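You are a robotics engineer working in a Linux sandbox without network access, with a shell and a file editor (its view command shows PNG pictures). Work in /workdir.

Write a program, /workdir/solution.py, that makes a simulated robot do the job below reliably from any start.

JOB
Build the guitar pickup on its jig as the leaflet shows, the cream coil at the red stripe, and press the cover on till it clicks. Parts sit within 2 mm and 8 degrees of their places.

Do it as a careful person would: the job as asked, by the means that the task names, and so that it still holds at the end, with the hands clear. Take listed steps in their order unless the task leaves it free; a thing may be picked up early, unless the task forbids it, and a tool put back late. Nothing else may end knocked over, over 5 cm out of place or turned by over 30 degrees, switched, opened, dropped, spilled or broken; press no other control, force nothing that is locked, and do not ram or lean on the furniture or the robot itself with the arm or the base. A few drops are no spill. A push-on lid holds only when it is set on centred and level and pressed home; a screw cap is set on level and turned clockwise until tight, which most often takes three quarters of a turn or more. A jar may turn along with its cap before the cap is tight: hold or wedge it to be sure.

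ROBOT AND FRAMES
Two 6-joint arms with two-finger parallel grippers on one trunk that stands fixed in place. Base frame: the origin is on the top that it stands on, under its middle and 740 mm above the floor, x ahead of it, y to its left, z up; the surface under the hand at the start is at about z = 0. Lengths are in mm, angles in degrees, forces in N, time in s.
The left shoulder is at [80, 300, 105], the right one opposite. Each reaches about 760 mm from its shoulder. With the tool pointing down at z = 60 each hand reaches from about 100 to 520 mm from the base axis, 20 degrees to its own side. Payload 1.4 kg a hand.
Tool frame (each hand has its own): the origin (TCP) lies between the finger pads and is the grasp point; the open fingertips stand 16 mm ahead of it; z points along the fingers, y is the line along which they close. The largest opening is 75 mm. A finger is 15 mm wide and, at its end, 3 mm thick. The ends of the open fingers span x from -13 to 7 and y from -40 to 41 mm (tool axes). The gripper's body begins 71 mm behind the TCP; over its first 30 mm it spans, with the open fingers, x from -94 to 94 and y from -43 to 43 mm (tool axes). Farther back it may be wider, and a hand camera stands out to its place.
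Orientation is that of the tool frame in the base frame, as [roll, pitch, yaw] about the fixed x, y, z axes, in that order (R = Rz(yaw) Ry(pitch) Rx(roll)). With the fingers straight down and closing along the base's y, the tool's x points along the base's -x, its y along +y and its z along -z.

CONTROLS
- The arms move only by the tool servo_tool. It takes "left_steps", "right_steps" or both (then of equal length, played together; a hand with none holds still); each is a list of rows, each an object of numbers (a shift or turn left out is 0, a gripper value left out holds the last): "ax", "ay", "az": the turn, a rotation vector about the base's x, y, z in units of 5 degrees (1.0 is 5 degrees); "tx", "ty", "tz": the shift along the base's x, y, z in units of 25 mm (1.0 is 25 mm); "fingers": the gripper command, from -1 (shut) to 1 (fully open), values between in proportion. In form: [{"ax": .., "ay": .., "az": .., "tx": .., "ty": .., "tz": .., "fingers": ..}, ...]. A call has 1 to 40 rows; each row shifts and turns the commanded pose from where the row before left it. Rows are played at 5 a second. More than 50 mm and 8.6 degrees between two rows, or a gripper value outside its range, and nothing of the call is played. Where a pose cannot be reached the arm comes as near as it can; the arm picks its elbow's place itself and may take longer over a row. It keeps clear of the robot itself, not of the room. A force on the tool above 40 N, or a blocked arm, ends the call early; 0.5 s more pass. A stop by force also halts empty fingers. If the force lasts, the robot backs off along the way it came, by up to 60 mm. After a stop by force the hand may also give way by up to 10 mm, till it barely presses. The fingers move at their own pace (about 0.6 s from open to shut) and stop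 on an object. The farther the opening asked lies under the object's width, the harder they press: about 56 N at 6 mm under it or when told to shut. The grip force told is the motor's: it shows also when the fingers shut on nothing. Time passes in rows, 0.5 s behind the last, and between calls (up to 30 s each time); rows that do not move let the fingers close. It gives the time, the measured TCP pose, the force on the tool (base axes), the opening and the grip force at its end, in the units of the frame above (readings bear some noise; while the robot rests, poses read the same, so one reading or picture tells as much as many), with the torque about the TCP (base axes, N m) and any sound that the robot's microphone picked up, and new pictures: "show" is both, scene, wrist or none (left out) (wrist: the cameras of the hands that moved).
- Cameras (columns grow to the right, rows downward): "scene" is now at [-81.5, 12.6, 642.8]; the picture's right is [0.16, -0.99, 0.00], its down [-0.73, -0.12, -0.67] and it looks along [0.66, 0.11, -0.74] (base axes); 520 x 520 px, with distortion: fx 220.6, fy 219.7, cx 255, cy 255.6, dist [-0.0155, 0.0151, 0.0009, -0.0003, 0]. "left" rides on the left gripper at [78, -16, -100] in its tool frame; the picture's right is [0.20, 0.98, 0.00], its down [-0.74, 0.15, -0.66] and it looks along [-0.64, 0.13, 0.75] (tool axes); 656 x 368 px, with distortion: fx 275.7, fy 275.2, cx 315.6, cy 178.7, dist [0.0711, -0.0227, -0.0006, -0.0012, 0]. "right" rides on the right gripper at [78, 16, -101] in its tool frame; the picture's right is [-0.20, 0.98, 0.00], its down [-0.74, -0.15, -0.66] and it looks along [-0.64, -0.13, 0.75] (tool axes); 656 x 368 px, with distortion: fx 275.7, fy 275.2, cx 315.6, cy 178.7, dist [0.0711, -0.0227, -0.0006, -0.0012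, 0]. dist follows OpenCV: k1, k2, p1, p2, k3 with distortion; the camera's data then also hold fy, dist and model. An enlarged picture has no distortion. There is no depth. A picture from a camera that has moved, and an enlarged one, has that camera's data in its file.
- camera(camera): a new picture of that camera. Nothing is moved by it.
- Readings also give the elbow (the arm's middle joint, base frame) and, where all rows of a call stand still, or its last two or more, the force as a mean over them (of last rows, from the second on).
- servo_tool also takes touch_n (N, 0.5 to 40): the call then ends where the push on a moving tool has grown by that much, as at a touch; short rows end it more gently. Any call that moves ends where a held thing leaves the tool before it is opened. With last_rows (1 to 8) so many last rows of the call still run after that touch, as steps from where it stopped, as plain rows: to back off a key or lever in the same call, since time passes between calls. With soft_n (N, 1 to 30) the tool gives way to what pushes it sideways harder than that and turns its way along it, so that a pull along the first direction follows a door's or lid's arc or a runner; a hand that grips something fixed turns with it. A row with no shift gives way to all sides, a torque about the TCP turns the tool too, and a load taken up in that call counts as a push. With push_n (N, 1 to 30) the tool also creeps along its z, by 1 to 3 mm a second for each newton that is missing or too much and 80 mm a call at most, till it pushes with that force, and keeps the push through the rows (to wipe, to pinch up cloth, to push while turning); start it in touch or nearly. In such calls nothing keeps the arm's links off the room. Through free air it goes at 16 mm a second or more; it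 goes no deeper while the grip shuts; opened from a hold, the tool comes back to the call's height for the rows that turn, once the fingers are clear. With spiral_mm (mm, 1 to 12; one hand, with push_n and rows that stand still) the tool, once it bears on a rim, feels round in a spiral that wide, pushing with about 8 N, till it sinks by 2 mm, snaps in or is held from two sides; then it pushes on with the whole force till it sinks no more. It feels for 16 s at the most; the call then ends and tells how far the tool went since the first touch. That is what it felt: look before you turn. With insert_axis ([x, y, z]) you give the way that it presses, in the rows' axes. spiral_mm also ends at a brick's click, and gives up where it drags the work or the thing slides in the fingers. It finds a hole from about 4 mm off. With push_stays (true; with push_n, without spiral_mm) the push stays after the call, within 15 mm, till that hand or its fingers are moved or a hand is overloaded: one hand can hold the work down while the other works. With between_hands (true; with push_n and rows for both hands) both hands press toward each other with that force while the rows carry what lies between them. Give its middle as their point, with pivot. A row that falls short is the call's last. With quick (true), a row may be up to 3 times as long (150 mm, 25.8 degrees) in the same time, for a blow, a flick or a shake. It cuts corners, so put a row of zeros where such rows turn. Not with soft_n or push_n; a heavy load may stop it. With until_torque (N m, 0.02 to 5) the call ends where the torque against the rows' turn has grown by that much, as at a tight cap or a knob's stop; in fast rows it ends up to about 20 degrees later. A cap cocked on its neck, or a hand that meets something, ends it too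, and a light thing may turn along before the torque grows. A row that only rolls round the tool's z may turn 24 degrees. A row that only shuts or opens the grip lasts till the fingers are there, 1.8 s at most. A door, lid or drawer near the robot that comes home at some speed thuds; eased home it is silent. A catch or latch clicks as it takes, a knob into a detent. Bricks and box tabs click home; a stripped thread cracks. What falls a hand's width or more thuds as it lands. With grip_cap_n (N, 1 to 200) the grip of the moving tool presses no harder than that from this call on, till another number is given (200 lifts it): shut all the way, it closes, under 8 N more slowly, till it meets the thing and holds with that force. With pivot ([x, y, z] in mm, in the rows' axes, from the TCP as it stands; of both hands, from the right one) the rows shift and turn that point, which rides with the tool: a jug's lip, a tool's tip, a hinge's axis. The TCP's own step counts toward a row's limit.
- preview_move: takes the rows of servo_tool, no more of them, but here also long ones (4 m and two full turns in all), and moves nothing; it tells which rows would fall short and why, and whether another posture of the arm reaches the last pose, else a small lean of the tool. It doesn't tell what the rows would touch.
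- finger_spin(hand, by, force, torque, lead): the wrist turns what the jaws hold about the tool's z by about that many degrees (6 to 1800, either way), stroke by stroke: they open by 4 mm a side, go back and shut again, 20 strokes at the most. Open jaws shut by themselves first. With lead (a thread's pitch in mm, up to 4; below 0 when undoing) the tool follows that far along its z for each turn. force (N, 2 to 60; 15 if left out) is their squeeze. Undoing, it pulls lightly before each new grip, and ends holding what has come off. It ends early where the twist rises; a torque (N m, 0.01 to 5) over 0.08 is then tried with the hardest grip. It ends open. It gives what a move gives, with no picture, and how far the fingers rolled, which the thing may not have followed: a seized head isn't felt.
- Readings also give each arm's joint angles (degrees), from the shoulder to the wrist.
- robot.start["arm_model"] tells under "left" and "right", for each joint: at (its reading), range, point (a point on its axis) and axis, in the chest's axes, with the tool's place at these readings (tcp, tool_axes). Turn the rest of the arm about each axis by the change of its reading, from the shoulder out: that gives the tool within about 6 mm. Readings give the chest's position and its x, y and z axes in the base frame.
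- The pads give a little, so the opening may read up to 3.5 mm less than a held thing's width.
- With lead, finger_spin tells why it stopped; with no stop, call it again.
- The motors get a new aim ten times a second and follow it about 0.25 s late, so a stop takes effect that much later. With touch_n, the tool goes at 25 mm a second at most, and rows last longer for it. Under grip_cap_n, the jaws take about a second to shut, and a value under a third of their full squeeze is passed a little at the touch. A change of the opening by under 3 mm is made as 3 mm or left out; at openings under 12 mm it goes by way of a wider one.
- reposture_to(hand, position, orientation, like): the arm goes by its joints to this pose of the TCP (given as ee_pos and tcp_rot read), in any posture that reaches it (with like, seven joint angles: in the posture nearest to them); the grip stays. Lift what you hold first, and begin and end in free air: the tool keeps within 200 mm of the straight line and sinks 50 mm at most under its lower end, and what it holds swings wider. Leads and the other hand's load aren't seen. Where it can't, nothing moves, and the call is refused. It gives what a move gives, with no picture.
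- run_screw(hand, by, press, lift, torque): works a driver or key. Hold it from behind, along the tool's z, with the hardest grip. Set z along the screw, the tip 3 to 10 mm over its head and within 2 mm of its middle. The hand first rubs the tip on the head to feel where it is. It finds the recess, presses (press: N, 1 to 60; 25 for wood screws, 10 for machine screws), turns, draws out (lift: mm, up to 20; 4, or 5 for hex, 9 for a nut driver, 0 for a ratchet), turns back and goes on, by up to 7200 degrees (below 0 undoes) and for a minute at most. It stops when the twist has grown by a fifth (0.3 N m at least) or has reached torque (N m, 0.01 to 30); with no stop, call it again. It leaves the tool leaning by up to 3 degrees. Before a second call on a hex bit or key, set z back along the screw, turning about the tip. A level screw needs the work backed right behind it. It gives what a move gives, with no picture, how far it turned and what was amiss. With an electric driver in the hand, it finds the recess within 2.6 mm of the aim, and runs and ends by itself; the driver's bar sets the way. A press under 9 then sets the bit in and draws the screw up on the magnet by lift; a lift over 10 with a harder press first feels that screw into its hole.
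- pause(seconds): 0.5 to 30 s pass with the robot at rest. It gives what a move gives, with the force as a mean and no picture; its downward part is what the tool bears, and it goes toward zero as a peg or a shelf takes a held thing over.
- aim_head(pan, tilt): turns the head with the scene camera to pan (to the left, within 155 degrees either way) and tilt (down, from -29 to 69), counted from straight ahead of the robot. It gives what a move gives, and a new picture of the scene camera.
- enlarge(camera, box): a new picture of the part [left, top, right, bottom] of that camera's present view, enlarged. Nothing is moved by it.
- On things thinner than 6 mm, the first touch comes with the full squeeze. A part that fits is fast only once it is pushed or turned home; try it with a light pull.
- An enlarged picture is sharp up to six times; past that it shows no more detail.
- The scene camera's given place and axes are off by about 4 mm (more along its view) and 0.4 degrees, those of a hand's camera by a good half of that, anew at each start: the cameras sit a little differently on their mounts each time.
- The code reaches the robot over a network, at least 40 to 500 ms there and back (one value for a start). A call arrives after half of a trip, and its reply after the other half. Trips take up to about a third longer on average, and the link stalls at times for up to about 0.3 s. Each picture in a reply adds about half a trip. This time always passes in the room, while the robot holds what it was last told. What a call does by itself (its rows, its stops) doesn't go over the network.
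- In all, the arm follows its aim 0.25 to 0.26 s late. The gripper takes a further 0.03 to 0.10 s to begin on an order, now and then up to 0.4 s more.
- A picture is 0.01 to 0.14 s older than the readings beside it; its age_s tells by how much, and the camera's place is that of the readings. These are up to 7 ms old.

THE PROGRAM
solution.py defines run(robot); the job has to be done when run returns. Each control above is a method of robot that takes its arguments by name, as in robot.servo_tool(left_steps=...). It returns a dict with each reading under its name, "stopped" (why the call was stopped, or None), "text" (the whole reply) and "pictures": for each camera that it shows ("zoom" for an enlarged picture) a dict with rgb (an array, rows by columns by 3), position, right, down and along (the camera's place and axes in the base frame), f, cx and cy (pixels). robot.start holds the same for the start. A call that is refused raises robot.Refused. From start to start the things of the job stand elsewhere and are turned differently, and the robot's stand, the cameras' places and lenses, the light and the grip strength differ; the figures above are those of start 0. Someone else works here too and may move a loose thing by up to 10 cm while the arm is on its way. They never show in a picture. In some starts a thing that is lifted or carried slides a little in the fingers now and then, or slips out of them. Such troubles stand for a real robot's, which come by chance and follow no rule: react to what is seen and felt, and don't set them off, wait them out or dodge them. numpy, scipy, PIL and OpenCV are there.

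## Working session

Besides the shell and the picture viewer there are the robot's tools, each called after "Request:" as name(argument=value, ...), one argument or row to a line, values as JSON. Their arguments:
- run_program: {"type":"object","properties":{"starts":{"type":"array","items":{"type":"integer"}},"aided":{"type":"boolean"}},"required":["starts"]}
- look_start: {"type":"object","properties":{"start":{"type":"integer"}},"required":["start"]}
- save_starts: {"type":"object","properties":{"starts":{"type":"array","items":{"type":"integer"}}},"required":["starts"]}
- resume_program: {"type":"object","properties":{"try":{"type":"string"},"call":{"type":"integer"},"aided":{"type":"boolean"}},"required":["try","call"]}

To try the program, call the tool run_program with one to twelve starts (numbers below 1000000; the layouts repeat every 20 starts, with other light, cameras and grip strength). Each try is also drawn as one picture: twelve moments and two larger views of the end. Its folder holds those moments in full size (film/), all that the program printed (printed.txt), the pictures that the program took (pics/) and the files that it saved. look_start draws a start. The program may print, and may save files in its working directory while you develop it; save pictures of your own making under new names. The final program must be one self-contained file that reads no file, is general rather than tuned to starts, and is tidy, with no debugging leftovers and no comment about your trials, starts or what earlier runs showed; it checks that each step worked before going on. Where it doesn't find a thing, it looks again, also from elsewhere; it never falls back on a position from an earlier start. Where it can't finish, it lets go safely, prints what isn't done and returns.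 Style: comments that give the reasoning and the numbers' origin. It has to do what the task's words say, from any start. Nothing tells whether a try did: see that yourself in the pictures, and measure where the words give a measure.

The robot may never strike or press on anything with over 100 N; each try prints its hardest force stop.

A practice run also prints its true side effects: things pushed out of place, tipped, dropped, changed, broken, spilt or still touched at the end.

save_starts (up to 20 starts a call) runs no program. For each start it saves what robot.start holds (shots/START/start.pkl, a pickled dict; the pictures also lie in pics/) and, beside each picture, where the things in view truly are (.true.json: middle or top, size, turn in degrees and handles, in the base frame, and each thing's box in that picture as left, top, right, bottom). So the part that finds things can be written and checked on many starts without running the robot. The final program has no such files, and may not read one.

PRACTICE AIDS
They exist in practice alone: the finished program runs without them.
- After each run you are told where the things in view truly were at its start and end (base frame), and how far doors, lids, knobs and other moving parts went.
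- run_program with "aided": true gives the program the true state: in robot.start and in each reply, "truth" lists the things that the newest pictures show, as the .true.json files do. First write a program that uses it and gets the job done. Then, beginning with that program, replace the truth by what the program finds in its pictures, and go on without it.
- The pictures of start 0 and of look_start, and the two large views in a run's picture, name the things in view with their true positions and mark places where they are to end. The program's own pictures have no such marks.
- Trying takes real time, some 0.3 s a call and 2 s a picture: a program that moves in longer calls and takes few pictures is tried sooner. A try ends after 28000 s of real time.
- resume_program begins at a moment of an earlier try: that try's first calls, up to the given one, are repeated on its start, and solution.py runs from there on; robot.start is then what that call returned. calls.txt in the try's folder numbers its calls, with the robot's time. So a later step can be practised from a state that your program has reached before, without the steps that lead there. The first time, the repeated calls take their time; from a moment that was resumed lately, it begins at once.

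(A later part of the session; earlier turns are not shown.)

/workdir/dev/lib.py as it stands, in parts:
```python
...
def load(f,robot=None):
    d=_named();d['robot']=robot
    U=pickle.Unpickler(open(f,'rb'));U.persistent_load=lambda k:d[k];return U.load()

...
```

```bash
cd /workdir; cat dev/src/i_job.py dev/src/j_run.py; cat ev.sh lg.sh
```

```text
# ---------------------------------------------------------------- the work

SAFE = 72.0     # travelling height of the hand's lowest point: the finished pickup stands 51 mm high
PARKED = np.array([-75.0, 0, 100, 80, 90, 0])   # folded, and swung outward
# The joints that may take up an error, the finest first: the wrist's have short levers and little play.
TEAMS = ([YAW], [PITCH], [PITCH, YAW], [PITCH, YAW, ROLL], [ELBOW, PITCH, YAW, ROLL], [BASE, PITCH, YAW, ROLL],
         [BASE, ELBOW, PITCH, YAW, ROLL])


class Impasse(Exception):
    """There is no way to go on."""


class Course:
    """A frame that rides on the tool and the frame in the room that it is to meet, both from poses().

    span is the lever with which an error in yaw counts, 0 for a round thing."""

    def __init__(self, arm, poses, span):
        self.arm, self.poses, self.span = arm, poses, span

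    def height(self):
        link, goal = self.poses()
        return (self.arm.T @ link)[2, 3] - goal[2, 3]

    def rise(self):
        link, goal = self.poses()
        q = self.arm.q + self.arm.bias
        end = self.arm.solve(goal @ inv(link), q)
        return self.arm.rise(q if end is None else end, link)

    def crossing(self, height):
        """The true joint angles at which the way down passes that height over the goal."""
        link, goal = self.poses()
        q, v = self.arm.q + self.arm.bias, self.rise()
        for _ in range(3):
            q = q - v * ((self.arm.chain(q)[0] @ link)[2, 3] - goal[2, 3] - height)
        return q

    def go(self, height, **how):
        return self.arm.nudge(self.crossing(height) - self.arm.q - self.arm.bias, together=True, **how)

    def correction(self, aim, play, slant):
        """(miss, joint steps that mend it). The miss is 1 at play mm aside or slant degrees of tilt."""
        link, goal = self.poses()
        T, J = self.arm.chain(self.crossing(aim))
        J = np.r_[J[:3] + np.radians(cross(J[3:].T, T[:3, :3] @ link[:3, 3])).T, J[3:]]
        along = J @ self.rise()
        W = np.array([1 / play, 1 / play, 0, 1 / slant, 1 / slant, np.radians(self.span) / play])
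        e = offset(goal, T @ link)
        if not self.span:
            e[3:] = np.degrees(cross((T @ link)[:3, 2], goal[:3, 2]))
        A, b = W[:, None] * (J - np.outer(along, J[2]) / along[2]), W * e
        for team in TEAMS:
            dq = np.zeros(6)
            dq[team] = np.linalg.solve(A[:, team].T @ A[:, team] + 0.01 * np.eye(len(team)), A[:, team].T @ b)
            left = b - A @ dq
            if norm(left[[0, 1, 5]]) < 0.55 and norm(left[3:5]) < 0.85:
                break
        miss = max(norm(b[[0, 1, 5]]), norm(b[3:5]))
        log('   error', e[[0, 1, 3, 4, 5]], 'h %.1f miss %.2f' % (self.height(), miss))  #D
        return miss, np.where(np.abs(dq) * norm(A.T) > 0.15, dq, 0)


class Job:
    def __init__(self, robot):
        self.robot, self.table = robot, Table()
        self.arms = [Arm(robot, hand) for hand in ("left", "right")]
        self.view, self.stale, self.fresh = None, True, False

    # ------------------------------------------------------------ looking

    def survey(self, lacking=None):
        """Maps the table with the scene camera, from another head pose if the first doesn't show it."""
        for arm in self.arms:
            self.park(arm)
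        for pan, tilt in ((0, 60), (12, 52), (-12, 66)):
            wide = View(self.robot.aim_head(pan=pan, tilt=tilt)["pictures"]["scene"])
            top = overhead([View(self.robot.enlarge(camera="scene", box=box)["pictures"]["zoom"])
                            for box in tiles_of(wide)])
            dump('survey', self, wide, top)  #D
            if self.table.map(wide, top, lacking):
                self.stale = False
                return
        raise Impasse("the jig and the two boards are not in sight")

    def look(self, arm, points=None, least=0, near=(), sought=None):
        """Takes a picture round the points, or a wide one, and corrects the held part, the arm and the
        near things by it. A sought thing, whose place is less sure, is searched for in it."""
        view = self.view = arm.picture(points, least)
        shown = [thing for thing in self.table.things() if view.shows(thing)]
        screens = [(body, 0.7) for body in arm.fingers + [arm.palm]] + [(thing, 0.2) for thing in shown]
        state = freeze(self, arm, view, near, sought)  #D
        if arm.held:
            self.look_in_hand(arm, view, screens)
        marks = [thing for thing in shown if thing.steady] + list(near)
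        # A board's corner alone leaves the distance open; the size of big parts settles it.
        extras = [thing for thing in shown if points is None and thing.carrier is None and thing not in marks
                  and thing.kind in (BASEPLATE, BOBBIN, COVER) and view.sees(thing.p)][:3]
        free = {thing: thing.cov for thing in list(near) + extras}
        priors, cov = {body: body.T for body in [arm, *shown, *near]}, arm.J @ arm.doubt @ arm.J.T
        for wider in (1, 6, None):
            if wider is None:
                snap(view, marks, screens, state, fit)  #D
                raise Trouble("the jig or a board is not where it was")
            fit = seek(view, arm, wider * cov, marks + extras, screens, free)
            # A true fit confirms 0.6 to 0.9 of the fixtures' edges.
            if sum(fit.count[thing] * (fit.share[thing] - 0.42) for thing in marks if thing.steady) > -4:
                break
            log('   POOR', shares(fit))  #D
            for body, T in priors.items():
                body.T = T
        if sought:
            prior = sought.T
            seek(view, sought, sought.cov + spread(1.5, 0.5), [sought], screens)
            fit = Fit({arm: cov, sought: sought.cov} | free, [(view, body, screens) for body in marks + [sought]],
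                      (4, 3, 2.5, 2), priors | {sought: prior})
        before = arm.bias  #D
        arm.trust(fit.cov[arm])
        log('   look', least, 'dbias', arm.bias - before, shares(fit), 'sd', np.sqrt(np.diag(fit.cov[arm]))[:3])  #D
        if points is None: log('   bias', arm.hand, arm.q.round(), arm.bias)  #D
        snap(view, list(fit.count) + ([arm.held] if arm.held else []), screens, state, fit)  #D
        for thing in extras:
            thing.T = priors[thing]
        if points is None:   # a wide picture can mistake edges that lie 2 mm apart
            arm.doubt += np.eye(6) * 0.25 ** 2
        return fit

    def look_in_hand(self, arm, view, screens):
        """Fits the held part close to where it was taken; where that fits worse than before, it has slid."""
        part, R = arm.held, both(arm.T[:3, :3])
        tight, loose = (R @ np.diag(np.square(sd)) @ R.T
                        for sd in ([0.2, 0.15, 0.25, 1.0, 1.5, 1.0], [2.0, 0.3, 3.0, 2.0, 9.0, 2.0]))
        fit = Fit({part: tight}, [(view, part, screens)], priors={part: arm.T @ arm.taken})
        share, link = fit.share[part], part.link
        log('   held', offset(part.link, arm.taken), round(share, 2), int(fit.count[part]))  #D
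        if share < 0.8 * part.share:
            fit = seek(view, part, loose, [part], screens)
            log('   slid?', offset(part.link, arm.taken), round(fit.share[part], 2), int(fit.count[part]))  #D
            if fit.share[part] > share + (0.2 if part.kind is POLE else 0.08):
                log('   SLID')  #D
                arm.taken, part.share = part.link, fit.share[part]
            else:
                part.link = link

    def inspect(self, arm, part):
        """Finds the part anew with the camera of the hand that hovers over it; tells whether it has."""
        before, around = part.T, part.p + circle(part.shape.radius + 14, 0)
        if part.kind is POLE:
            self.look(arm, around, 260)
        elif self.look(arm, around, 280, sought=part).share[part] > 0.55:
            part.checked, part.sure = True, 1.0
            log('  found', offset(part.T, before))  #D
            return True
        part.T = before
        dump('inspect', self, arm, part)  #D
        seen = self.table.revise(self.view, part.kind, part.p, 25, arm.fingers + [arm.palm])
        log('  revised', part in seen, offset(part.T, before), [(p.colour, round(p.sure, 2), round(getattr(p, 'value', 0), 2)) for p in seen])  #D
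        snap(self.view, seen, ())  #D
        return part in seen

    def confirm(self, arm, part):
        """Inspects the big parts beside this one, which the fingers have to pass, and then the part itself.
        One that isn't there is struck off the map."""
        self.look(arm)
        for other in self.table.neighbours(part):
            if other.kind is not POLE and not other.checked and self.view.sees(other.p, 30):
                self.inspect(arm, other)
        return self.inspect(arm, part) or self.table.strike(part)

    def sweep(self, seat):
        """Searches with the hands' cameras, square by square, round the part's board and round the jig."""
        self.table.empty = []
        for cell in cells_round(self.table.board_of(seat.kind).p, 1) + cells_round(seat.T[:3, 3], 1):
            arm = self.hover(cell)
            if arm:
                self.look(arm)
                self.look(arm, cell + circle(70, 0), 300)
                dump('sweep', self, arm, cell)  #D
                self.table.revise(self.view, seat.kind, cell, 55, arm.fingers + [arm.palm])
                if self.table.candidates(seat, LIKELY):
                    return

    # ------------------------------------------------------------ moving

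    def outline(self, arm, opening=None):
        """Points on the hand and on what it holds, in tool axes."""
        X = hand_points(max(arm.opening, opening or 0))[0]
        return np.r_[X, carry(arm.held.link, arm.held.shape.corners)] if arm.held else X

    def lifted(self, arm, q, X):
        """These joint angles, with the hand raised till its lowest point is at the travelling height."""
        for _ in range(12):
            lack = SAFE - carry(arm.chain(q)[0], X)[:, 2].min()
            if lack < 1:
                break
            q = q + min(lack, 15) * arm.rise(q)
        return q

    def travel(self, arm, goal, opening=None, then=()):
        """Goes up and over, to the travelling height above these true joint angles. Where the leaflet is in
        the way, the arm folds for the swing."""
        for other in self.arms:
            if other is not arm and not then:
                self.park(other)
        X = self.outline(arm, opening)
        a, b = self.lifted(arm, arm.q + arm.bias, X), self.lifted(arm, goal, X)

        def room(q):
            return clearance(carry(arm.chain(q)[0], X), self.table.walls).min()

        for fold in (0, 0.3, 0.6, 1):
            c, d = (q + fold * (PARKED - q) * [0, 1, 1, 1, 0, 0] for q in (a, b))
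            over = [self.lifted(arm, q, X) for q in np.linspace(c, d, 9)]
            if min(room(q) for q in over) > min(11, room(a) - 1, room(b) - 1):
                break
        if fold: log('FOLDED', fold)  #D
        arm.follow([a] + over[::2] + [b, *then], opening)

    def park(self, arm):
        """Folds the arm and swings it outward, out of the scene camera's and the other arm's way."""
        if np.abs(arm.q - PARKED).max() > 10:
            self.travel(arm, np.r_[arm.q[BASE], PARKED[1:]], then=[PARKED])

    def hover(self, place):
        """Brings the nearest hand that gets there over the place, open, for a look. Gives its arm, or None."""
        X = hand_points(OPEN)[0]
        for arm in sorted(self.arms, key=lambda arm: norm(arm.points[BASE] - place)):
            out = (place - arm.points[BASE]) * [1, 1, 0]
            for lean, back in ((0, 0), (15, 20), (-20, -15), (25, 60)):
                T = pose(tool_down(np.degrees(np.arctan2(out[1], out[0])), lean),
                         place * [1, 1, 0] - back * unit(out) + (SAFE + TIP + 4) * EZ)
                q = arm.posture(T)
                if q is not None and q[ELBOW] > 14 and clearance(carry(T, X), self.table.walls).min() > 11:
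                    self.travel(arm, q, OPEN)
                    return arm
        return None

    def steer(self, course, hover, aim, play, slant, look):
        """Brings the course's way down true, hover mm over its goal. The readings guide the joints, but
        only a picture ends it."""
        arm, blind = course.arm, 1
        for _ in range(36):
            miss, dq = course.correction(aim, play, slant)
            height = course.height()
            placed = -1.5 < height - hover < 3.5
            if blind and (miss * play < 2.5 and placed or blind > 2):
                look()
                blind = 0
                continue
            if miss < 1 and placed:
                return True
            blind += 1
            # The elbow raises or lowers the hand by 5 mm a degree, so it needs room underneath.
            room = 6 if dq[ELBOW] or miss * play > 4 else 0
            if height < hover - 1.5 + room / 2 or miss < 1:
                course.go(hover + 0.5 + room)
            else:
                climb = hover + 0.5 + room - height - arm.J[2] @ dq
                arm.nudge(dq + course.rise() * climb * (not -2.5 - room < climb < 1.5))
        return False

    def lower(self, course, height, enough):
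        """Goes down slowly toward that height, till the readings are within enough of it or something bears."""
        for _ in range(4):
            before = course.height()
            course.go(height, pace=0.4 if course.arm.held else 0.8, learn=not course.arm.held)
            if course.height() < height + enough or before - course.height() < 0.4:
                break

    # ------------------------------------------------------------ taking and placing

    def take(self, part, grip):
        """Closes the hand, which hovers over the part, on it."""
        arm = grip.arm
        part.cov = spread(0.7, 0.5 if lies_flat(part.T) else 1.5, 1.0, 0.15 if lies_flat(part.T) else 0.5)
        course = Course(arm, lambda: (TIPS, part.T @ grip.link @ TIPS), 25)

        def look(least=280):
            return self.look(arm, np.r_[part.corners(), carry(part.T @ grip.link, [TIP * EZ])], least, [part])

        def watch():
            fit = look()
            if fit.count[part] > 15 and fit.share[part] < 0.25:
                raise Trouble("the part is no longer there")

        depth = part.corners()[:, 2].max() - course.poses()[1][2, 3]
        if not self.steer(course, depth + 7, 0, 0.9, 2.5, watch):
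            raise Trouble("the hand does not come over the part")
        self.lower(course, -0.2, 0.8)
        look()
        if course.correction(0, 2.8, 6)[0] > 1 or course.height() > 1.6:
            raise Trouble("a finger has met something")
        arm.grip(0)
        log('  closed', arm.opening, grip.width)  #D
        # The pads give, so that the opening reads 1 to 2 mm under the width.
        if not max(1.5, grip.width - 3.5) < arm.opening < grip.width + 1.5:
            arm.grip(grip.opening)
            raise Trouble("the fingers have not closed on the part")
        part.T = arm.T @ grip.settled(part, inv(arm.T) @ part.T)
        part.cov = spread(0.4, 1.0, 1.0, 0.2)
        part.share, part.origin = look(200).share[part], part.T
        part.ride(arm)
        arm.held, arm.taken, arm.width = part, part.link, arm.opening
        log('  link', offset(part.link, inv(grip.link)), round(part.share, 2))  #D

    def bring(self, arm, goals):
        """Carries the held part over the best of the goals, and gives that."""
        part = arm.held
        best = best_place(arm, part.kind, inv(part.link), arm.width + 1.5, goals, self.table.bodies())
        if best is None:
            raise Trouble("there is no way to set the part down")
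        _, goal, alike = best
        arm.taken = part.link = part.link @ inv(alike)
        self.travel(arm, arm.posture(goal @ inv(part.link)))
        return goal

    def release(self, arm):
        """Opens the fingers 2.5 mm to each side of the part and draws them up clear of it."""
        part, arm.held = arm.held, None
        part.ride(None)
        arm.grip(min(OPEN, arm.width + 6.5))
        if arm.adrift:
            arm.resync()
        arm.nudge(22 * arm.rise(arm.q + arm.bias, TIPS), pace=1.2, together=True)

    def set_aside(self, arm):
        part = arm.held
        goal = self.bring(arm, self.table.spare_places(part) + [(part.origin, 12)])
        log('ASIDE', goal[:3, 3], goal[2, :3])  #D
        self.look(arm)
        course = Course(arm, lambda: (part.link, goal), 0 if part.kind is POLE else 15)
        self.steer(course, 12, 0, 2.0, 3.0, lambda: self.look(arm))
        self.lower(course, -0.5, 0.8)
        self.release(arm)
        part.T, part.cov, part.checked = pose(levelled(goal[:3, :3]), part.p), spread(4, 1.5, 5, 2), False
        part.T = (Relief(self.table.resting([part])).landings(part, part.p + EZ) + [part.T])[0]

    def place(self, arm, seat):
        """Sets the held part into its seat and checks that it sits."""
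        part = arm.held
        drop = self.bring(arm, seat.goals())[2, 3] - seat.T[2, 3]
        foot = at(z=part.shape.corners[:, 2].min())
        course = Course(arm, lambda: (part.link @ foot, seat.T @ foot), 0 if part.kind is POLE else part.kind.half[0])
        near = [s.part for s in (seat.parent, seat.parent.parent) if s and not s.part.steady]
        self.look(arm, None, 0, near)

        def look(sought=None):
            return self.look(arm, np.r_[part.corners(), carry(seat.parent.part.T, rect(84, 36, 0))], 200, near, sought)

        for _ in range(3):
            if not self.steer(course, seat.hover, seat.aim, seat.play, 2.0 if part.kind is POLE else 1.3, look):
                raise Trouble("the part does not come over its place")
            self.lower(course, drop or -1.5, 1.0 if drop else 2.3)
            arm.doubt += np.eye(6) * 0.15 ** 2
            look()
            course.correction(drop, 1, 1)  #D
            if course.height() < seat.caught:
                break
            log('NOT IN')  #D
            course.go(seat.hover + 1)
        else:
            raise Trouble("the part does not go in")
        clicked = part.kind is COVER and self.press(arm)
        self.release(arm)
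        part.T, part.cov = seat.T, spread(0.5, 0.5, 1.0, 0.4)
        fit = look(part)
        log('  PLACED', offset(part.T, seat.T), round(fit.share[part], 2), int(fit.count[part]), clicked)  #D
        dump('placed', self, arm, part, seat)  #D
        if not seat.holds(part) or fit.share[part] < 0.3:
            raise Trouble("the part does not sit")
        self.table.loose.remove(part)
        part.cov, seat.part = spread(0.4, 0.2, 0.5, 0.1), part
        if part.kind is POLE:
            part.T = seat.T

    def press(self, arm):
        """Presses the held cover down, ever harder, till it clicks; a push fit takes 24 N at the most."""
        arm.heard, arm.adrift = [], True
        for force in (10, 20, 30):
            arm.play([arm.aim] * 8, push_n=force, push_stays=True)
            if any("snap" in sound or "click" in sound for sound in arm.heard):
                return True
        return False

    # ------------------------------------------------------------ the whole job

    def source(self, seat):
        """The parts that may be for this seat. Where there are none, it looks ever harder."""
        for search, least in ((None, LIKELY), (self.survey, LIKELY), (lambda: self.survey(seat.kind), DOUBTFUL),
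                              (lambda: self.sweep(seat), LIKELY)):
            if search and not (search == self.survey and self.fresh):
                search()
            parts = self.table.candidates(seat, least)
            if parts:
                return parts
        raise Impasse("no %s is to be found" % seat.name)

    def fill(self, seat):
        """One try to fill the seat. Where no grip serves both for taking and for placing, the part is only
        set aside in a better pose; where none takes it, its nearest neighbour is."""
        parts, bodies = self.source(seat), self.table.bodies()
        self.fresh = False
        options = [(part, True) for part in parts] + [(part, False) for part in parts + self.table.neighbours(parts[0])]
        for part, direct in options:
            grip = plan(self.arms, part, seat.goals() if direct else self.table.spare_places(part), bodies)
            if grip or not part.checked and not direct:
                break
        else:
            raise Trouble("no grip takes the " + seat.name)
        if grip is None:
            log('NO GRIP; inspecting', part.p)  #D
            arm = self.hover(part.p)
            return self.confirm(arm, part) if arm else self.table.strike(part)
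        arm, before = grip.arm, part.T
        log('grip', nm(part), part.p, part.T[2, :3], direct, arm.hand, 'cost %.1f' % grip.cost, grip.width, grip.opening, 'tool', (part.T @ grip.link)[:3, 1:3].T.ravel())  #D
        self.travel(arm, arm.posture(part.T @ grip.link), grip.opening)
        if not self.confirm(arm, part) or direct and part.colour != seat.colour:
            return
        if norm(offset(part.T, before)[3:]) > 8 or pose_cost(arm, part.T @ grip.link, grip.opening, self.table.bodies(), 0.4) is None:
            log('REPLAN')  #D
            return
        self.take(part, grip)
        if direct:
            self.place(arm, seat)
        else:
            self.set_aside(arm)

    def recover(self):
        """After trouble: sets down what a hand still holds, and maps the table anew."""
        for arm in self.arms:
            if arm.held and arm.holds():
                self.set_aside(arm)
            elif arm.held:
                self.table.loose.remove(arm.held)
                arm.held, self.table.empty = None, []
        if self.stale:
            self.survey()
            self.fresh = True

    def build(self):
        for arm in self.arms:
            arm.calibrate()
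        self.recover()
        while seat := next((seat for seat in self.table.seats if not seat.part), None):
            log('==', self.table.seats.index(seat), seat.name, 'try', seat.tries, 'call', self.robot.n, 't', self.robot.t, 'cpu %d' % time.process_time())  #D
            save(self, 's%d_%d.pkl' % (self.table.seats.index(seat), seat.tries), self.robot)  #D
            seat.tries += 1
            if seat.tries > 12:
                raise Impasse("the %s does not go into its place" % seat.name)
            try:
                self.recover()
                self.fill(seat)
            except Trouble as trouble:
                log('TROUBLE', trouble, 'call', self.robot.n)  #D
                self.stale = True
def run(robot):
    robot = Counting(robot)  #D
    job = Job(robot)
    try:
        job.build()
    except Impasse as why:
        print("Stopped: %s." % why)
    for arm in job.arms:
        job.park(arm)
    missing = [seat.name for seat in job.table.seats if not seat.part]
    log('END', missing, robot.t, 'cpu %d' % time.process_time(), 'MB', __import__('resource').getrusage(0).ru_maxrss // 1024)  #D
    print("Not done: " + ", ".join(missing) if missing else "The pickup is built.")
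#!/bin/bash
# events of a run
./lg.sh $1 '^   \(nudge\|error\|look\|held\|bias\|slid\)\|snap\|^  \(link\|closed\|found\)\|^fixtures' | cut -c1-${2:-170}
#!/bin/bash
# lg.sh run [grep -v pattern]
cat /workdir/runs/$1*/log.txt | grep -v "${2:-zzzz}" | sed 's/np.float64//g; s/  */ /g; s/\[ /[/g; s/ \]/]/g; s/0\.\([] ]\)/0\1/g' | awk '/^ snap/{printf " #%s",$2;next}{printf "\n%s",$0}'; echo
```

```bash
cd /workdir; ./ev.sh 025_start1 150 | head -70; du -sh runs; df -h /workdir | tail -1
```

```text
mount left [1.4 -0.67 0.97 0.17 -0.04 -0.13] [(0.65), (0.63)]
mount right [-2.02 -1.38 1.9 0.05 -0.08 0.06] [(0.53), (0.57)]
MAP ba 0.68 ma 0.72 sp 0.71 sp 0.65 bob0.72 boc0.66 co 0.46 pog0.79 pog0.77 pog0.76 pos0.70 pos0.69 pog0.65 pos0.62 pog0.61 pog0.60 pos0.53 pos0.50 po
== 0 baseplate try 0 call 16 t 10.7 cpu 16
grip baseplate [353.13 226.01 28.83] [0 0 1.] True left cost 0.0 36.0 43.0 tool [1. 0 0 0 -0 -1.]
 PLACED [-0.23 0.3 -0 -0.03 0.01 0.07] 0.69 287 False
== 1 magnet try 0 call 44 t 61.6 cpu 18
grip magnet [352.95 140.82 22.91] [0 0 1.] True left cost 0.0 12.3 19.3 tool [1. 0 0 0 -0 -1.]
TROUBLE there is no way to set the part down call 57
== 1 magnet try 1 call 57 t 74.6 cpu 19
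ASIDE [352.05 140.85 23.28] [0 -0 1.]
MAP ma 0.72 sp 0.70 sp 0.65 bob0.72 boc0.66 co 0.68 pog0.79 pog0.77 pog0.77 pos0.70 pos0.68 pog0.66 pos0.63 pog0.61 pog0.61 pos0.53 pos0.49 pos0.43
grip magnet [353.03 140.63 22.9] [0 0 1.] True left cost 0.0 12.3 19.3 tool [1. 0 0 0 -0 -1.]
 PLACED [-0.18 0.09 -0.13 0.18 0.05 -0.6] 0.88 127 False
== 2 spacer try 0 call 103 t 133.2 cpu 28
grip spacer [257.8 140.77 22.92] [0 0 1.] True left cost 0.0 4.0 11.0 tool [1. -0 0 0 -0 -1.]
 PLACED [3.77 0.14 0.42 0.11 0.13 -2.29] 0.21 130 False
TROUBLE the part does not sit call 127
== 2 spacer try 1 call 127 t 161.2 cpu 30
MAP sp 0.65 sp 0.55 bob0.72 boc0.66 co 0.84 pog0.80 pog0.77 pog0.76 pos0.70 pos0.69 pog0.66 pos0.63 pog0.61 pog0.60 pos0.53 pos0.50 pos0.44 pos0.37
grip spacer [302.94 140.78 22.92] [0 -0 1.] True left cost 0.0 4.0 11.0 tool [1. -0 0 0 0 -1.]
NOT IN
NOT IN
NOT IN
TROUBLE the part does not go in call 188
== 2 spacer try 2 call 188 t 226.0 cpu 38
ASIDE [210 -20 3.22] [0 0 1.]
MAP sp 0.62 sp 0.58 boc0.66 bob0.62 co 0.84 pog0.80 pog0.77 pog0.76 pos0.70 pos0.69 pog0.66 pos0.62 pog0.61 pog0.61 pos0.53 pos0.48 pos0.43 pos0.36
grip spacer [473.95 49.25 2.] [-0 1. 0] False left cost 1.0 5.85 12.85 tool [1. 0.03 0 0 -0.14 -0.99]
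FOLDED 0.3
 revised True [16.89 -0.63 0 0 -0.01 -13.78] [(None, (0.76), 0)]
REPLAN
== 2 spacer try 3 call 211 t 261.4 cpu 47
NO GRIP; inspecting [414.22 87.11 2.92]
 revised False [0 0 0 0 0 0] []
== 2 spacer try 4 call 215 t 268.5 cpu 51
TROUBLE no grip takes the spacer call 215
== 2 spacer try 5 call 215 t 268.5 cpu 52
MAP sp 0.59 bob0.72 boc0.66 co 0.84 pog0.79 pog0.77 pog0.76 pos0.71 pos0.69 pog0.66 pos0.63 pog0.60 pog0.60 pos0.53 pos0.48 pos0.43
grip spacer [474.88 72.76 2.] [0 1. -0] False left cost 0.5 5.85 12.85 tool [1. -0.01 -0 -0 0 -1.]
FOLDED 0.3
 revised True [20.12 -5.24 0.01 -0.01 -0.01 -11.33] [(None, (0.73), 0)]
REPLAN
== 2 spacer try 6 call 231 t 291.2 cpu 59
TROUBLE no grip takes the spacer call 231
== 2 spacer try 7 call 231 t 291.2 cpu 60
MAP sp 0.62 bob0.72 boc0.66 co 0.84 pog0.80 pog0.77 pog0.77 pos0.71 pos0.69 pog0.66 pos0.62 pog0.61 pog0.61 pos0.53 pos0.50 pos0.43
grip spacer [474.92 72.74 2.] [0 1. -0] False left cost 0.5 5.85 12.85 tool [1. -0.02 -0 -0 0 -1.]
FOLDED 0.3
 revised True [29.78 -13.91 0.01 0.01 0.03 -12.35] [(None, (0.74), 0)]
REPLAN
== 2 spacer try 8 call 247 t 314.7 cpu 67
TROUBLE no grip takes the spacer call 247
== 2 spacer try 9 call 247 t 314.7 cpu 68
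MAP sp 0.59 boc0.66 bob0.50 co 0.84 pog0.80 pog0.77 pog0.76 pos0.71 pos0.69 pog0.66 pos0.63 pog0.61 pog0.61 pos0.52 pos0.50 pos0.43 pos0.37
grip spacer [411.68 108.84 11.24] [-0.3 0.04 0.95] True left cost 6.2 56.0 63.0 tool [0.94 0.18 -0.3 -0.2 -0.41 -0.89]
 revised True [6.99 -8.36 -11.99 0.06 -0.02 15.35] [('black', (0.47), np.float32(0.34))]
 revised False [0 0 0 0 0 0] []
== 2 spacer try 10 call 264 t 339.4 cpu 78
MAP sp 0.59 bob0.72 boc0.66 co 0.84 pog0.79 pog0.77 pog0.77 pos0.72 pos0.70 pog0.66 pos0.63 pog0.61 pog0.61 pos0.53 pos0.49 pos0.43 pos0.38
grip spacer [474.95 80.43 2.] [0 1. -0] False left cost 1.2 5.85 12.85 tool [1. -0.02 -0 -0 0 -1.]
FOLDED 0.3
 revised True [18.92 -25.16 0 -0 -0 -16.27] [(None, (0.6), 0)]
REPLAN
== 2 spacer try 11 call 280 t 364.1 cpu 87
TROUBLE no grip takes the spacer call 280
== 2 spacer try 12 call 280 t 364.1 cpu 88
END ['spacer', 'spacer', 'cream coil', 'black coil', 'silver pole', 'silver pole', 'silver pole', 'silver pole', 'silver pole', 'silver pole', 'gold p
2.1G	runs
/dev/vda        252G  4.0G   78G   5% /
```

```bash
cd /workdir; ./lg.sh 025_start1 'zzzz' | awk '/^== 1 magnet try 0/,/^== 3 spacer try 0/' | cut -c1-190 | head -120
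```

```text
== 1 magnet try 0 call 44 t 61.6 cpu 18
grip magnet [352.95 140.82 22.91] [0 0 1.] True left cost 0.0 12.3 19.3 tool [1. 0 0 0 -0 -1.]
 look 0 dbias [0.11 0.09 -0.47 -0.08 -0.21 0.15] jig 0.77/145 pole_board 0.78/84 coil_board 0.88/158 baseplate 0.62/189 bobbin 0.72/305 bobbin 0.63/215 sd [0.3 0.27 0.3]
 bias left [36. 11. 100 58. 90 -56.] [-0.98 1.34 -1.08 1.74 0.46 1.68] #14
 look 280 dbias [0.05 -0.25 0.02 0.28 0.15 0.06] coil_board 0.84/114 magnet 0.64/218 sd [0.26 0.37 0.27] #15
 found [-0.71 0.13 0.26 -0.5 -0.14 -0.1]
 error [0.26 2.28 -0.91 -0.19 -0.47] h 54.5 miss 2.56
 nudge [0 7.87 0 0.21 0.62 0] got [0.02 7.71 0.42 0.22 0.74 -0.07]
 error [1.47 -1.32 -1.78 -0.13 -0.38] h 10.6 miss 2.20
 look 280 dbias [-0.12 0.17 -0.2 -0.06 -0.05 -0.06] coil_board 0.79/92 magnet 0.77/136 sd [0.16 0.29 0.2] #16
 error [0.26 -1.04 -1.56 -0.15 -0.26] h 10.4 miss 1.20
 nudge [0 -0.36 0 -0.17 -0.23 0] got [-0.04 -0.7 0.08 -0.55 -0.23 -0.11]
 error [-1.33 0.6 -1.02 0.21 -0.2] h 13.6 miss 1.63
 look 280 dbias [0.01 0.02 -0.03 -0.03 -0.02 0] coil_board 0.80/94 magnet 0.80/132 sd [0.17 0.26 0.19] #17
 error [-1.55 0.97 -0.93 0.19 -0.14] h 13.7 miss 2.03
 nudge [0 0 0 0.39 0 0] got [-0.01 -0.09 0.12 0.46 -0.01 -0.02]
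 error [0.61 -0.59 -1.23 -0.25 -0.12] h 13.9 miss 0.94
 look 280 dbias [-0 0.03 -0.02 -0 0.01 0] coil_board 0.79/95 magnet 0.84/133 sd [0.17 0.26 0.2] #18
 error [0.4 -0.43 -1.16 -0.27 -0.12] h 13.8 miss 0.66
 nudge [0 2.56 0 0 0 0] got [-0 2.78 0.17 -0.09 0.02 0.02]
 look 280 dbias [-0.02 0.08 -0.03 -0.05 -0.04 -0.02] coil_board 0.87/84 magnet 0.74/158 sd [0.12 0.24 0.16] #19
 error [0.09 -0.35 -0.97 -0.23 -0.62] h -2.1 miss 0.17
 closed 11.3 12.3
 look 200 dbias [0.03 0.05 -0.02 -0.01 0.04 0.04] coil_board 0.88/61 magnet 0.82/96 sd [0.12 0.2 0.15] #20
 link [-0.55 -0.02 -2.3 -0.21 -1.13 0.12] 0.82
TROUBLE there is no way to set the part down call 57
== 1 magnet try 1 call 57 t 74.6 cpu 19
ASIDE [352.05 140.85 23.28] [0 -0 1.]
 held [0.07 -0.09 0.12 -0.07 0.35 0.12] 0.73 97
 look 0 dbias [-0.03 0.01 0.05 -0.01 -0.12 -0.04] jig 0.75/161 pole_board 0.75/87 coil_board 0.88/183 baseplate 0.65/250 bobbin 0.74/202 bobbin 0.64/229 sd [0.23 0.23 0.27]
 bias left [36. 10 100 58. 90 -56.] [-1.06 1.44 -1.3 1.85 0.43 1.65] #21
 error [-0.43 0.44 -0.34 0.14 0.13] h 57.0 miss 0.31
 nudge [0 8.02 0 0 0 0] got [0.04 8.21 0.24 -0.15 -0.1 -0]
 error [0.22 0.62 -0.2 0.17 0.17] h 10.4 miss 0.33
 nudge [0 -0.39 0 0 0 0] got [-0.03 -0.38 -0.08 0.09 -0 -0.02]
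 error [0.18 0.47 -0.24 0.11 0.16] h 12.7 miss 0.25
 held [0.06 -0.11 0.12 -0.18 0.27 0.13] 0.7 97
 look 0 dbias [0.04 -0.1 -0.04 0.01 0.21 0.18] jig 0.75/107 coil_board 0.87/169 baseplate 0.65/83 bobbin 0.71/195 bobbin 0.60/259 sd [0.16 0.28 0.24]
 bias left [36. 18. 101. 58. 90 -56.] [-1.01 1.35 -1.34 1.86 0.64 1.83] #22
 error [-0.18 0.05 -0.31 0.36 -0.02] h 13.2 miss 0.16
 nudge [0 2.52 0 0 0 0] got [0.11 2.42 0 -0.04 -0.01 0.01]
 nudge [0 -4.06 0 0 0 0] got [-0.06 -4.38 -0.06 -0.05 0.11 -0.05]
fixtures jig 0.81/213 pole_board 0.88/446 coil_board 0.62/364 [0 0 -4.29 -0.16 0.23 0]
MAP ma 0.72 sp 0.70 sp 0.65 bob0.72 boc0.66 co 0.68 pog0.79 pog0.77 pog0.77 pos0.70 pos0.68 pog0.66 pos0.63 pog0.61 pog0.61 pos0.53 pos0.49 pos0.43 #23
grip magnet [353.03 140.63 22.9] [0 0 1.] True left cost 0.0 12.3 19.3 tool [1. 0 0 0 -0 -1.]
 look 0 dbias [-0.06 0.04 0.19 -0.11 -0.31 -0.17] jig 0.78/135 pole_board 0.80/76 coil_board 0.89/156 baseplate 0.63/146 bobbin 0.73/293 bobbin 0.66/235 sd [0.28 0.29 0.29]
 bias left [36. 10 102. 57. 89. -56.] [-1.07 1.39 -1.15 1.75 0.33 1.67] #24
 look 280 dbias [0 -0.05 0.09 -0.05 -0.01 -0] coil_board 0.85/112 magnet 0.71/228 sd [0.24 0.34 0.25] #25
 found [-0.36 -0.23 0.12 0.06 0.05 0.06]
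 error [4.09 0.38 0.69 -0.26 -0.21] h 51.0 miss 4.57
 nudge [0 6.22 0 -0.71 0.83 0] got [0.07 6.27 0.1 -1.12 1.06 -0.13]
 error [-1.42 0.52 0.43 1.21 -0.02] h 16.5 miss 1.68
 nudge [0 0.87 0 0.33 0 0] got [-0.04 0.82 0.11 0.18 -0.14 -0.09]
 error [-0.28 -0.09 0.42 0.96 0.02] h 11.5 miss 0.42
 look 280 dbias [-0.13 0.03 -0.16 0.04 0.08 -0.08] coil_board 0.82/93 magnet 0.84/130 sd [0.16 0.26 0.19] #26
 error [-1.1 -0.5 0.25 1. 0.21] h 11.9 miss 1.35
 nudge [0 0 0 0.15 -0.33 0] got [0 -0.02 0.01 0.27 -0.33 0.03]
 error [0.55 -0.33 0.37 0.6 0.18] h 11.9 miss 0.72
 look 280 dbias [-0.03 0.02 -0.01 0.01 -0.08 -0.05] coil_board 0.82/93 magnet 0.83/153 sd [0.16 0.24 0.18] #27
 error [0.62 -0.16 0.47 0.51 0.18] h 11.6 miss 0.71
 nudge [0 2.17 0 0 0 0] got [-0.09 1.93 0.1 -0.1 -0.1 -0.03]
 look 280 dbias [0.02 -0 -0.07 0.05 0.03 -0.04] coil_board 0.77/89 magnet 0.74/164 sd [0.14 0.23 0.18] #28
 error [0.48 0.01 0.58 0.4 0.32] h 0.8 miss 0.18
 closed 11.3 12.3
 look 200 dbias [0.05 0.02 -0.03 0.06 0.1 0.06] coil_board 0.86/63 magnet 0.84/100 sd [0.13 0.2 0.16] #29
 link [-0.05 -0.02 0.99 0.06 0.52 -0.11] 0.84
 held [-0.02 -0.14 0.04 -0.2 0.27 -0.28] 0.74 101
 look 0 dbias [-0.08 0.04 0.23 0.45 -0.01 -0.16] jig 0.69/180 pole_board 0.71/155 baseplate 0.73/222 cover 0.91/31 sd [0.3 0.26 0.38]
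 bias left [57. 30 72. 68. 89. -36.] [-1.24 1.45 -1.09 2.32 0.44 1.39] #30
 error [1.17 -1.02 0.03 0.36 0.5] h 39.4 miss 2.61
 nudge [0 3.91 0 -0.32 0.12 0] got [0.06 3.33 0.06 -0.3 0.14 0.12]
 error [0.6 -0.06 0.2 0.64 0.44] h 16.9 miss 1.07
 nudge [0 0.52 0 -0.08 0.13 0] got [-0.01 0.96 0.11 -0.05 0.13 0.03]
 error [0.34 -0.56 0.12 0.74 0.4] h 10.1 miss 1.13
 held [-0.04 -0.09 0.05 0.09 0.22 0.18] 0.84 101
 look 200 dbias [0.05 -0.03 0.19 -0.21 0.06 -0.05] jig 0.75/162 baseplate 0.64/185 sd [0.2 0.19 0.21] #31
 error [0.07 -0.14 0.33 0.57 0.94] h 9.4 miss 0.83
 nudge [0 -0.61 0 0 0 0] got [0.01 -0.28 -0.04 0.04 -0.01 0.07]
 error [0.24 -0.1 0.31 0.54 0.88] h 11.4 miss 0.86
 nudge [0 -0.31 0 0 0 0] got [-0.07 -0.21 -0.04 -0.03 0.05 0.05]
 error [-0.39 -0.23 0.32 0.61 0.76] h 13.0 miss 0.99
 held [-0.04 -0.1 0.06 0.22 0.24 0.13] 0.83 101
 look 200 dbias [0.03 -0.08 0.1 -0.09 0 -0.01] jig 0.77/164 baseplate 0.62/183 sd [0.21 0.19 0.2] #32
 error [0.09 -0.09 0.36 0.43 0.88] h 13.0 miss 0.77
 nudge [0 2.18 0 0 0 0] got [0.12 1.93 0.1 -0.15 -0.01 0.18]
 held [0.02 -0.1 0.07 -0.02 0.14 0.22] 0.85 87
 look 200 dbias [-0.07 -0.13 0.14 -0.13 0.07 0.05] jig 0.74/161 baseplate 0.64/187 sd [0.16 0.19 0.2] #33
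 error [0.04 0.07 0.39 0.74 0.67] h -0.2 miss 0.83
 nudge [0 -3.32 0 0 0 0] got [0.04 -3.22 -0.14 0.01 0.04 0.01]
 look 200 dbias [0.01 -0.09 0.19 -0.12 0.01 0.03] jig 0.78/173 baseplate 0.66/238 magnet 0.88/127 sd [0.2 0.19 0.19] #34
 PLACED [-0.18 0.09 -0.13 0.18 0.05 -0.6] 0.88 127 False
== 2 spacer try 0 call 103 t 133.2 cpu 28
grip spacer [257.8 140.77 22.92] [0 0 1.] True left cost 0.0 4.0 11.0 tool [1. -0 0 0 -0 -1.]
 look 0 dbias [-0.21 0.12 0.24 -0.73 -0.12 -0.23] jig 0.82/21 pole_board 0.68/6 coil_board 0.88/204 baseplate 0.68/42 bobbin 0.68/324 bobbin 0.69/257 sd [0.27 0.36 0.41]
 bias left [47. -7. 119. 54. 90 -45.] [-1.42 1.24 -0.22 1.04 0.46 1.19] #35
 look 280 dbias [-0.16 0.07 -0.1 0.17 -0.22 -0.3] coil_board 0.82/136 spacer 0.78/168 sd [0.2 0.35 0.3] #36
 found [0.09 -0.34 0.04 0.05 0.02 0.03]
 error [-12.56 13.63 3.18 3.09 0.06] h 50.2 miss 20.60
 nudge [0 7.56 0 1.69 0 0] got [-0 8.17 0.32 1.55 -0.16 -0.06]
 error [2.13 -0.87 0.02 -0.19 0.12] h 14.7 miss 2.56
 nudge [0 0.94 0 -0.77 0.29 0] got [0.04 1.37 0.01 -1.02 0.5 0.01]
 error [-0.67 0 0.1 0.58 0.15] h 9.1 miss 0.75
 look 280 dbias [-0.11 -0.04 -0.14 0.01 0.1 -0.07] coil_board 0.76/96 spacer 0.75/117 sd [0.15 0.24 0.28] #37
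 error [-1.89 0.1 0.08 0.74 0.2] h 9.7 miss 2.11
 nudge [0 0 0 0.31 -0.4 0] got [0 0.09 -0.07 0.39 -0.38 -0]
 error [-0.04 -0.07 0.06 0.2 0.2] h 9.6 miss 0.13
 look 280 dbias [-0.01 0.05 -0.03 0.07 0.08 -0.03] coil_board 0.75/91 spacer 0.77/133 sd [0.14 0.25 0.27] #38
 error [0.11 -0.5 -0.1 0.26 0.18] h 9.7 miss 0.57
 nudge [0 2.35 0 -0.75 0 0] got [0 2.53 0.18 -0.84 0 -0.08]
 look 280 dbias [0.04 -0 -0.12 0.04 0.04 0.01] coil_board 0.78/82 spacer 0.72/133 sd [0.11 0.2 0.26] #39
 error [0.17 -0.69 -0.21 0.3 0.14] h -1.2 miss 0.26
 closed 3.1 4.0
 look 200 dbias [-0.03 -0.04 0.05 0 -0.02 -0.03] coil_board 0.71/44 spacer 0.64/75 sd [0.11 0.17 0.24] #40
 link [-0.79 -0.1 -1.26 0.27 -0.22 -0.17] 0.64
 held [0.02 -0 0.01 0.16 -0.1 0.08] 0.66 83
 look 0 dbias [0.49 -0.03 -0.27 0.76 0.15 0.73] jig 0.67/174 pole_board 0.86/226 baseplate 0.74/263 cover 0.85/40 sd [0.3 0.29 0.4]
 bias left [57. 32. 68. 71. 90 -37.] [-1.19 1.24 -0.83 2.08 0.59 1.48] #41
 error [5.88 -0.57 0.01 -0.28 0.27] h 43.5 miss 13.13
 nudge [-0.49 3.53 0 -0.85 0.28 -0.26] got [-0.31 2.98 -0.86 -0.84 0.33 -0.12]
 error [-0.99 3.44 0.85 0.71 0.08] h 26.6 miss 7.95
```

```bash
cd /workdir; cat solution.py; ls runs/025_start2 | head -20; grep -n -i "short" runs/025_start2/calls.txt | head; ./ev.sh 025_start2 150 | tail -32; python3 - <<'E'
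import pickle
d=pickle.load(open('/workdir/runs/027_start2/pv.pkl','rb'))
print(type(d),len(d)); 
for x in d[:40]:
    if 'every row' not in str(x): print(str(x)[:900]); break
E
```

```text
import sys; sys.path.insert(0,'/workdir/dev')
from lib import *
def rows_of(poses):
    return [dict(zip(("tx","ty","tz","ax","ay","az"),offset(b,a)/np.repeat([25,5],3))) for a,b in zip(poses,poses[1:])]
def run(robot):
    out=[];rng=np.random.default_rng(1)
    arms=[Arm(robot,h) for h in('left','right')]
    for arm in arms:
        q=arm.q.copy();f=np.array([q[0],0,100,80,90,0.]);arm.follow([f,f] + [PARKED]*(arm.hand=='right'))
    arm=arms[0]
    while len(out)<700:
        r=rng.uniform(80,210);az=rng.uniform(-90,40);a=np.radians(az)
        T=pose(tool_down(az+rng.uniform(-115,115),rng.uniform(-45,40)),(60+r*np.cos(a),300+r*np.sin(a),rng.choice([rng.uniform(15,40),rng.uniform(40,110)])))
        q=arm.posture(T)
        if q is None or carry(T,hand_points(40)[0])[:,2].min()<0: continue
        m=arm.aim.copy();m[[0,4,5]]=q[[0,4,5]];m[1:4]=(15,90,70)
        path=[arm.aim,(arm.aim+m)/2,m,(m+q)/2,q]
        out.append((q,robot.preview_move(left_steps=rows_of([arm.chain(x)[0] for x in path]))['text']))
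    pickle.dump((out,arm.axes,arm.points,arm.zero,arm.home),open('pv.pkl','wb'));save(arm,'arm.pkl',robot)
calls.txt
film
film.png
log.txt
o
pics
printed.txt
s0_0.pkl
s1_0.pkl
s2_0.pkl
s3_0.pkl
s4_0.pkl
s5_0.pkl
s5_1.pkl
s5_10.pkl
s5_11.pkl
s5_12.pkl
s5_2.pkl
s5_3.pkl
s5_4.pkl
grip bobbin [154.69 322.23 8.68] [-0 1. -0] True left cost 3.6 66.7 73.7 tool [0.12 0.99 -0 -0.5 0.06 -0.86]
TROUBLE the hand does not come over the part call 401
== 5 black coil try 5 call 401 t 935.0 cpu 52
MAP bob0.75 co 0.74 pog0.82 pog0.80 pog0.79 pog0.78 pos0.74 pog0.68 pog0.68 pos0.60 pos0.55 pos0.54 pos0.53 pos0.48 pos0.38 pos0.38
grip bobbin [154.68 322.23 8.68] [-0 1. -0] True left cost 3.6 66.7 73.7 tool [0.12 0.99 -0 -0.5 0.06 -0.86]
TROUBLE the hand does not come over the part call 455
== 5 black coil try 6 call 455 t 1079.2 cpu 58
MAP bob0.74 co 0.74 pog0.82 pog0.80 pog0.79 pog0.79 pos0.74 pog0.69 pog0.68 pos0.60 pos0.55 pos0.54 pos0.53 pos0.48 pos0.39 pos0.39
grip bobbin [154.67 322.19 8.72] [-0 1. -0] True left cost 3.6 66.7 73.7 tool [0.12 0.99 -0 -0.5 0.06 -0.86]
TROUBLE the hand does not come over the part call 509
== 5 black coil try 7 call 509 t 1222.4 cpu 64
MAP bob0.74 co 0.75 pog0.82 pog0.80 pog0.80 pog0.78 pos0.74 pog0.69 pog0.67 pos0.60 pos0.55 pos0.54 pos0.54 pos0.48 pos0.40 pos0.39
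grip bobbin [154.65 322.22 8.7] [-0 1. -0] True left cost 3.6 66.7 73.7 tool [0.12 0.99 -0 -0.5 0.06 -0.86]
TROUBLE the hand does not come over the part call 563
== 5 black coil try 8 call 563 t 1365.7 cpu 70
MAP bob0.74 co 0.74 pog0.82 pog0.80 pog0.80 pog0.79 pos0.75 pog0.69 pog0.67 pos0.60 pos0.56 pos0.54 pos0.54 pos0.50 pos0.40 pos0.39
grip bobbin [154.66 322.28 8.68] [-0 1. -0] True left cost 3.6 66.7 73.7 tool [0.12 0.99 -0 -0.5 0.06 -0.86]
TROUBLE the hand does not come over the part call 617
== 5 black coil try 9 call 617 t 1507.4 cpu 76
MAP bob0.74 co 0.74 pog0.82 pog0.80 pog0.79 pog0.79 pos0.74 pog0.69 pog0.67 pos0.59 pos0.54 pos0.54 pos0.53 pos0.49 pos0.40 pos0.39
grip bobbin [154.66 322.22 8.7] [-0 1. -0] True left cost 3.6 66.7 73.7 tool [0.12 0.99 -0 -0.5 0.06 -0.86]
TROUBLE the hand does not come over the part call 671
== 5 black coil try 10 call 671 t 1647.6 cpu 82
MAP bob0.74 co 0.74 pog0.82 pog0.80 pog0.79 pog0.79 pos0.74 pog0.68 pog0.68 pos0.60 pos0.54 pos0.54 pos0.53 pos0.48 pos0.39 pos0.39
grip bobbin [154.55 322.26 8.7] [-0 1. -0] True left cost 3.6 66.7 73.7 tool [0.12 0.99 -0 -0.5 0.06 -0.86]
TROUBLE the hand does not come over the part call 725
== 5 black coil try 11 call 725 t 1788.1 cpu 88
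MAP bob0.75 co 0.74 pog0.82 pog0.80 pog0.79 pog0.79 pos0.74 pog0.70 pog0.68 pos0.61 pos0.54 pos0.54 pos0.52 pos0.48 pos0.39 pos0.38
grip bobbin [154.51 322.23 8.71] [-0 1. -0] True left cost 3.6 66.7 73.7 tool [0.12 0.99 -0 -0.5 0.06 -0.86]
TROUBLE the hand does not come over the part call 779
== 5 black coil try 12 call 779 t 1928.2 cpu 94
END ['black coil', 'silver pole', 'silver pole', 'silver pole', 'silver pole', 'silver pole', 'silver pole', 'gold pole', 'gold pole', 'gold pole', 'g
<class 'tuple'> 5
[[ 0.          0.         -1.        ]
 [ 0.00879966  0.99996128  0.        ]
 [ 0.00879966  0.99996128  0.        ]
 [ 0.00879966  0.99996128  0.        ]
 [ 0.99990925 -0.00880008 -0.01020009]
 [ 0.0102996   0.01309949  0.99986115]]
```

```bash
cd /workdir; python3 - <<'E'
import pickle,collections,re
d=pickle.load(open('/workdir/runs/027_start2/pv.pkl','rb'))[0]
c=collections.Counter(re.sub(r'[-\d.]+','#',t)[:400] for q,t in d)
for k,v in c.most_common(8): print(v,k,'\n')
for q,t in d:
    if 'every row' not in t: print(t);break
E
sed -n 395,402p runs/025_start2/calls.txt | cut -c1-260; ./lg.sh 025_start2 | awk '/^== 5 black coil try 0 /,/^== 5 black coil try 1 /' | cut -c1-170 | head -24
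```

```text
422 every row is in reach 

127 left hand would fall short: row # (row #: the arm would meet the robot's body; short by # mm and # degrees; no clear posture reaches the last pose from here; it does with the tool turned by [#, #, #] degrees about the base axes) 

92 left hand would fall short: row # (row #: the arm would meet the robot's body; short by # mm and # degrees; no clear posture reaches the last pose from here) 

22 left hand would fall short: row #, #, # (row #: the arm would meet the robot's body; short by # mm and # degrees; no clear posture reaches the last pose from here) 

13 left hand would fall short: row #, #, # (row #: the arm would meet the robot's body; short by # mm and # degrees; no clear posture reaches the last pose from here; it does with the tool turned by [#, #, #] degrees about the base axes) 

8 left hand would fall short: row #, #, # (row #: the arm would meet the robot's body; short by # mm and # degrees; another posture of the arm reaches the last pose) 

6 left hand would fall short: row #, # (row #: the arm would meet the robot's body; short by # mm and # degrees; another posture of the arm reaches the last pose) 

5 left hand would fall short: row #, # (row #: the arm would meet the robot's body; short by # mm and # degrees; no clear posture reaches the last pose from here) 

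left hand would fall short: row 4 (row 4: the arm would meet the robot's body; short by 48.0 mm and 9.0 degrees; no clear posture reaches the last pose from here; it does with the tool turned by [27.0, -2.0, 13.0] degrees about the base axes)
395 917.0 s servo_tool
396 917.3 s enlarge
397 921.8 s servo_tool
398 926.0 s servo_tool
399 930.2 s servo_tool
400 930.6 s enlarge
401 935.0 s servo_tool
402 940.7 s servo_tool
== 5 black coil try 0 call 146 t 237.4 cpu 24
grip bobbin [154.33 322.25 8.67] [-0 1. 0] True left cost 1.9 66.7 73.7 tool [0.12 0.99 -0 -0.5 0.06 -0.87]
 look 0 dbias [1.77 -0.43 0.97 -1.18 -0.93 1.85] jig 0.75/203 coil_board 0.85/272 bobbin 0.76/322 sd [0.23 0.32 0.33]
 bias left [4. -26. 132. 73. 91. 2.] [2.36 1.58 -0.55 0.14 1.34 0.36] #60
 look 280 dbias [0.03 -0.05 0.12 -0.12 -0.05 -0.03] coil_board 0.81/97 bobbin 0.92/322 sd [0.32 0.32 0.31] #61
 found [0.15 0.19 0.04 0.07 0.21 0.07]
 error [-52.3 32.37 -1.21 17.25 -0.92] h 65.7 miss 68.34
 nudge [-7.94 20.92 0 3.7 -0.27 -9.] got [-1.61 20.58 -0.3 3.4 -2.22 -1.98]
 error [-5.05 29.71 -0.53 -1.69 -1.45] h 41.2 miss 33.49
 nudge [-6.31 3.67 2.65 -4.32 4.2 -6.54] got [-0.48 2.79 -0.72 -4.68 2.38 0.01]
 error [-22.01 22.65 -2.07 4.17 -0.83] h 27.3 miss 35.09
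 look 280 dbias [-0.29 -0.19 -0.34 0.06 -0.09 0.07] coil_board 0.77/57 bobbin 0.90/300 sd [0.33 0.51 0.62] #62
 error [-24.05 23.06 -2.05 4.48 -1.16] h 28.3 miss 37.03
 nudge [-5.68 0 3.62 0.67 1.37 -6.91] got [-0.26 -0.04 0.43 0.13 -0.04 -0.74]
 error [-21.01 21.88 -1.72 3.9 -0.77] h 28.0 miss 33.71
 nudge [-5.48 0 3.19 0.55 1.48 -6.24] got [0.42 -0 -0.03 0.34 -0.04 0.39]
 error [-19.94 23.06 -1.89 3.45 -0.71] h 28.8 miss 33.88
 nudge [-5.85 0 3.27 0.18 1.55 -6.56] got [-0.01 0.03 0.55 -0.19 0.35 -0.1]
 error [-17.27 21.65 -2.16 3.26 -0.46] h 27.5 miss 30.78
 look 280 dbias [0.17 -0.01 -0.1 0.17 -0.11 0.03] coil_board 0.72/48 bobbin 0.89/303 sd [0.39 0.6 0.6] #63
 error [-17.21 22.48 -2.22 3.09 -0.42] h 28.1 miss 31.46
 nudge [-6.1 0 2.87 0.1 1.34 -6.66] got [0.94 0.01 0.02 -0.59 1.37 1.36]
 error [-19.58 21.19 -3.95 4.17 -0.04] h 26.9 miss 32.06
 nudge [-6.92 0 2.95 0.48 -0.1 -7.85] got [1.82 0.01 -0.06 -0.51 0.15 2.09]
```

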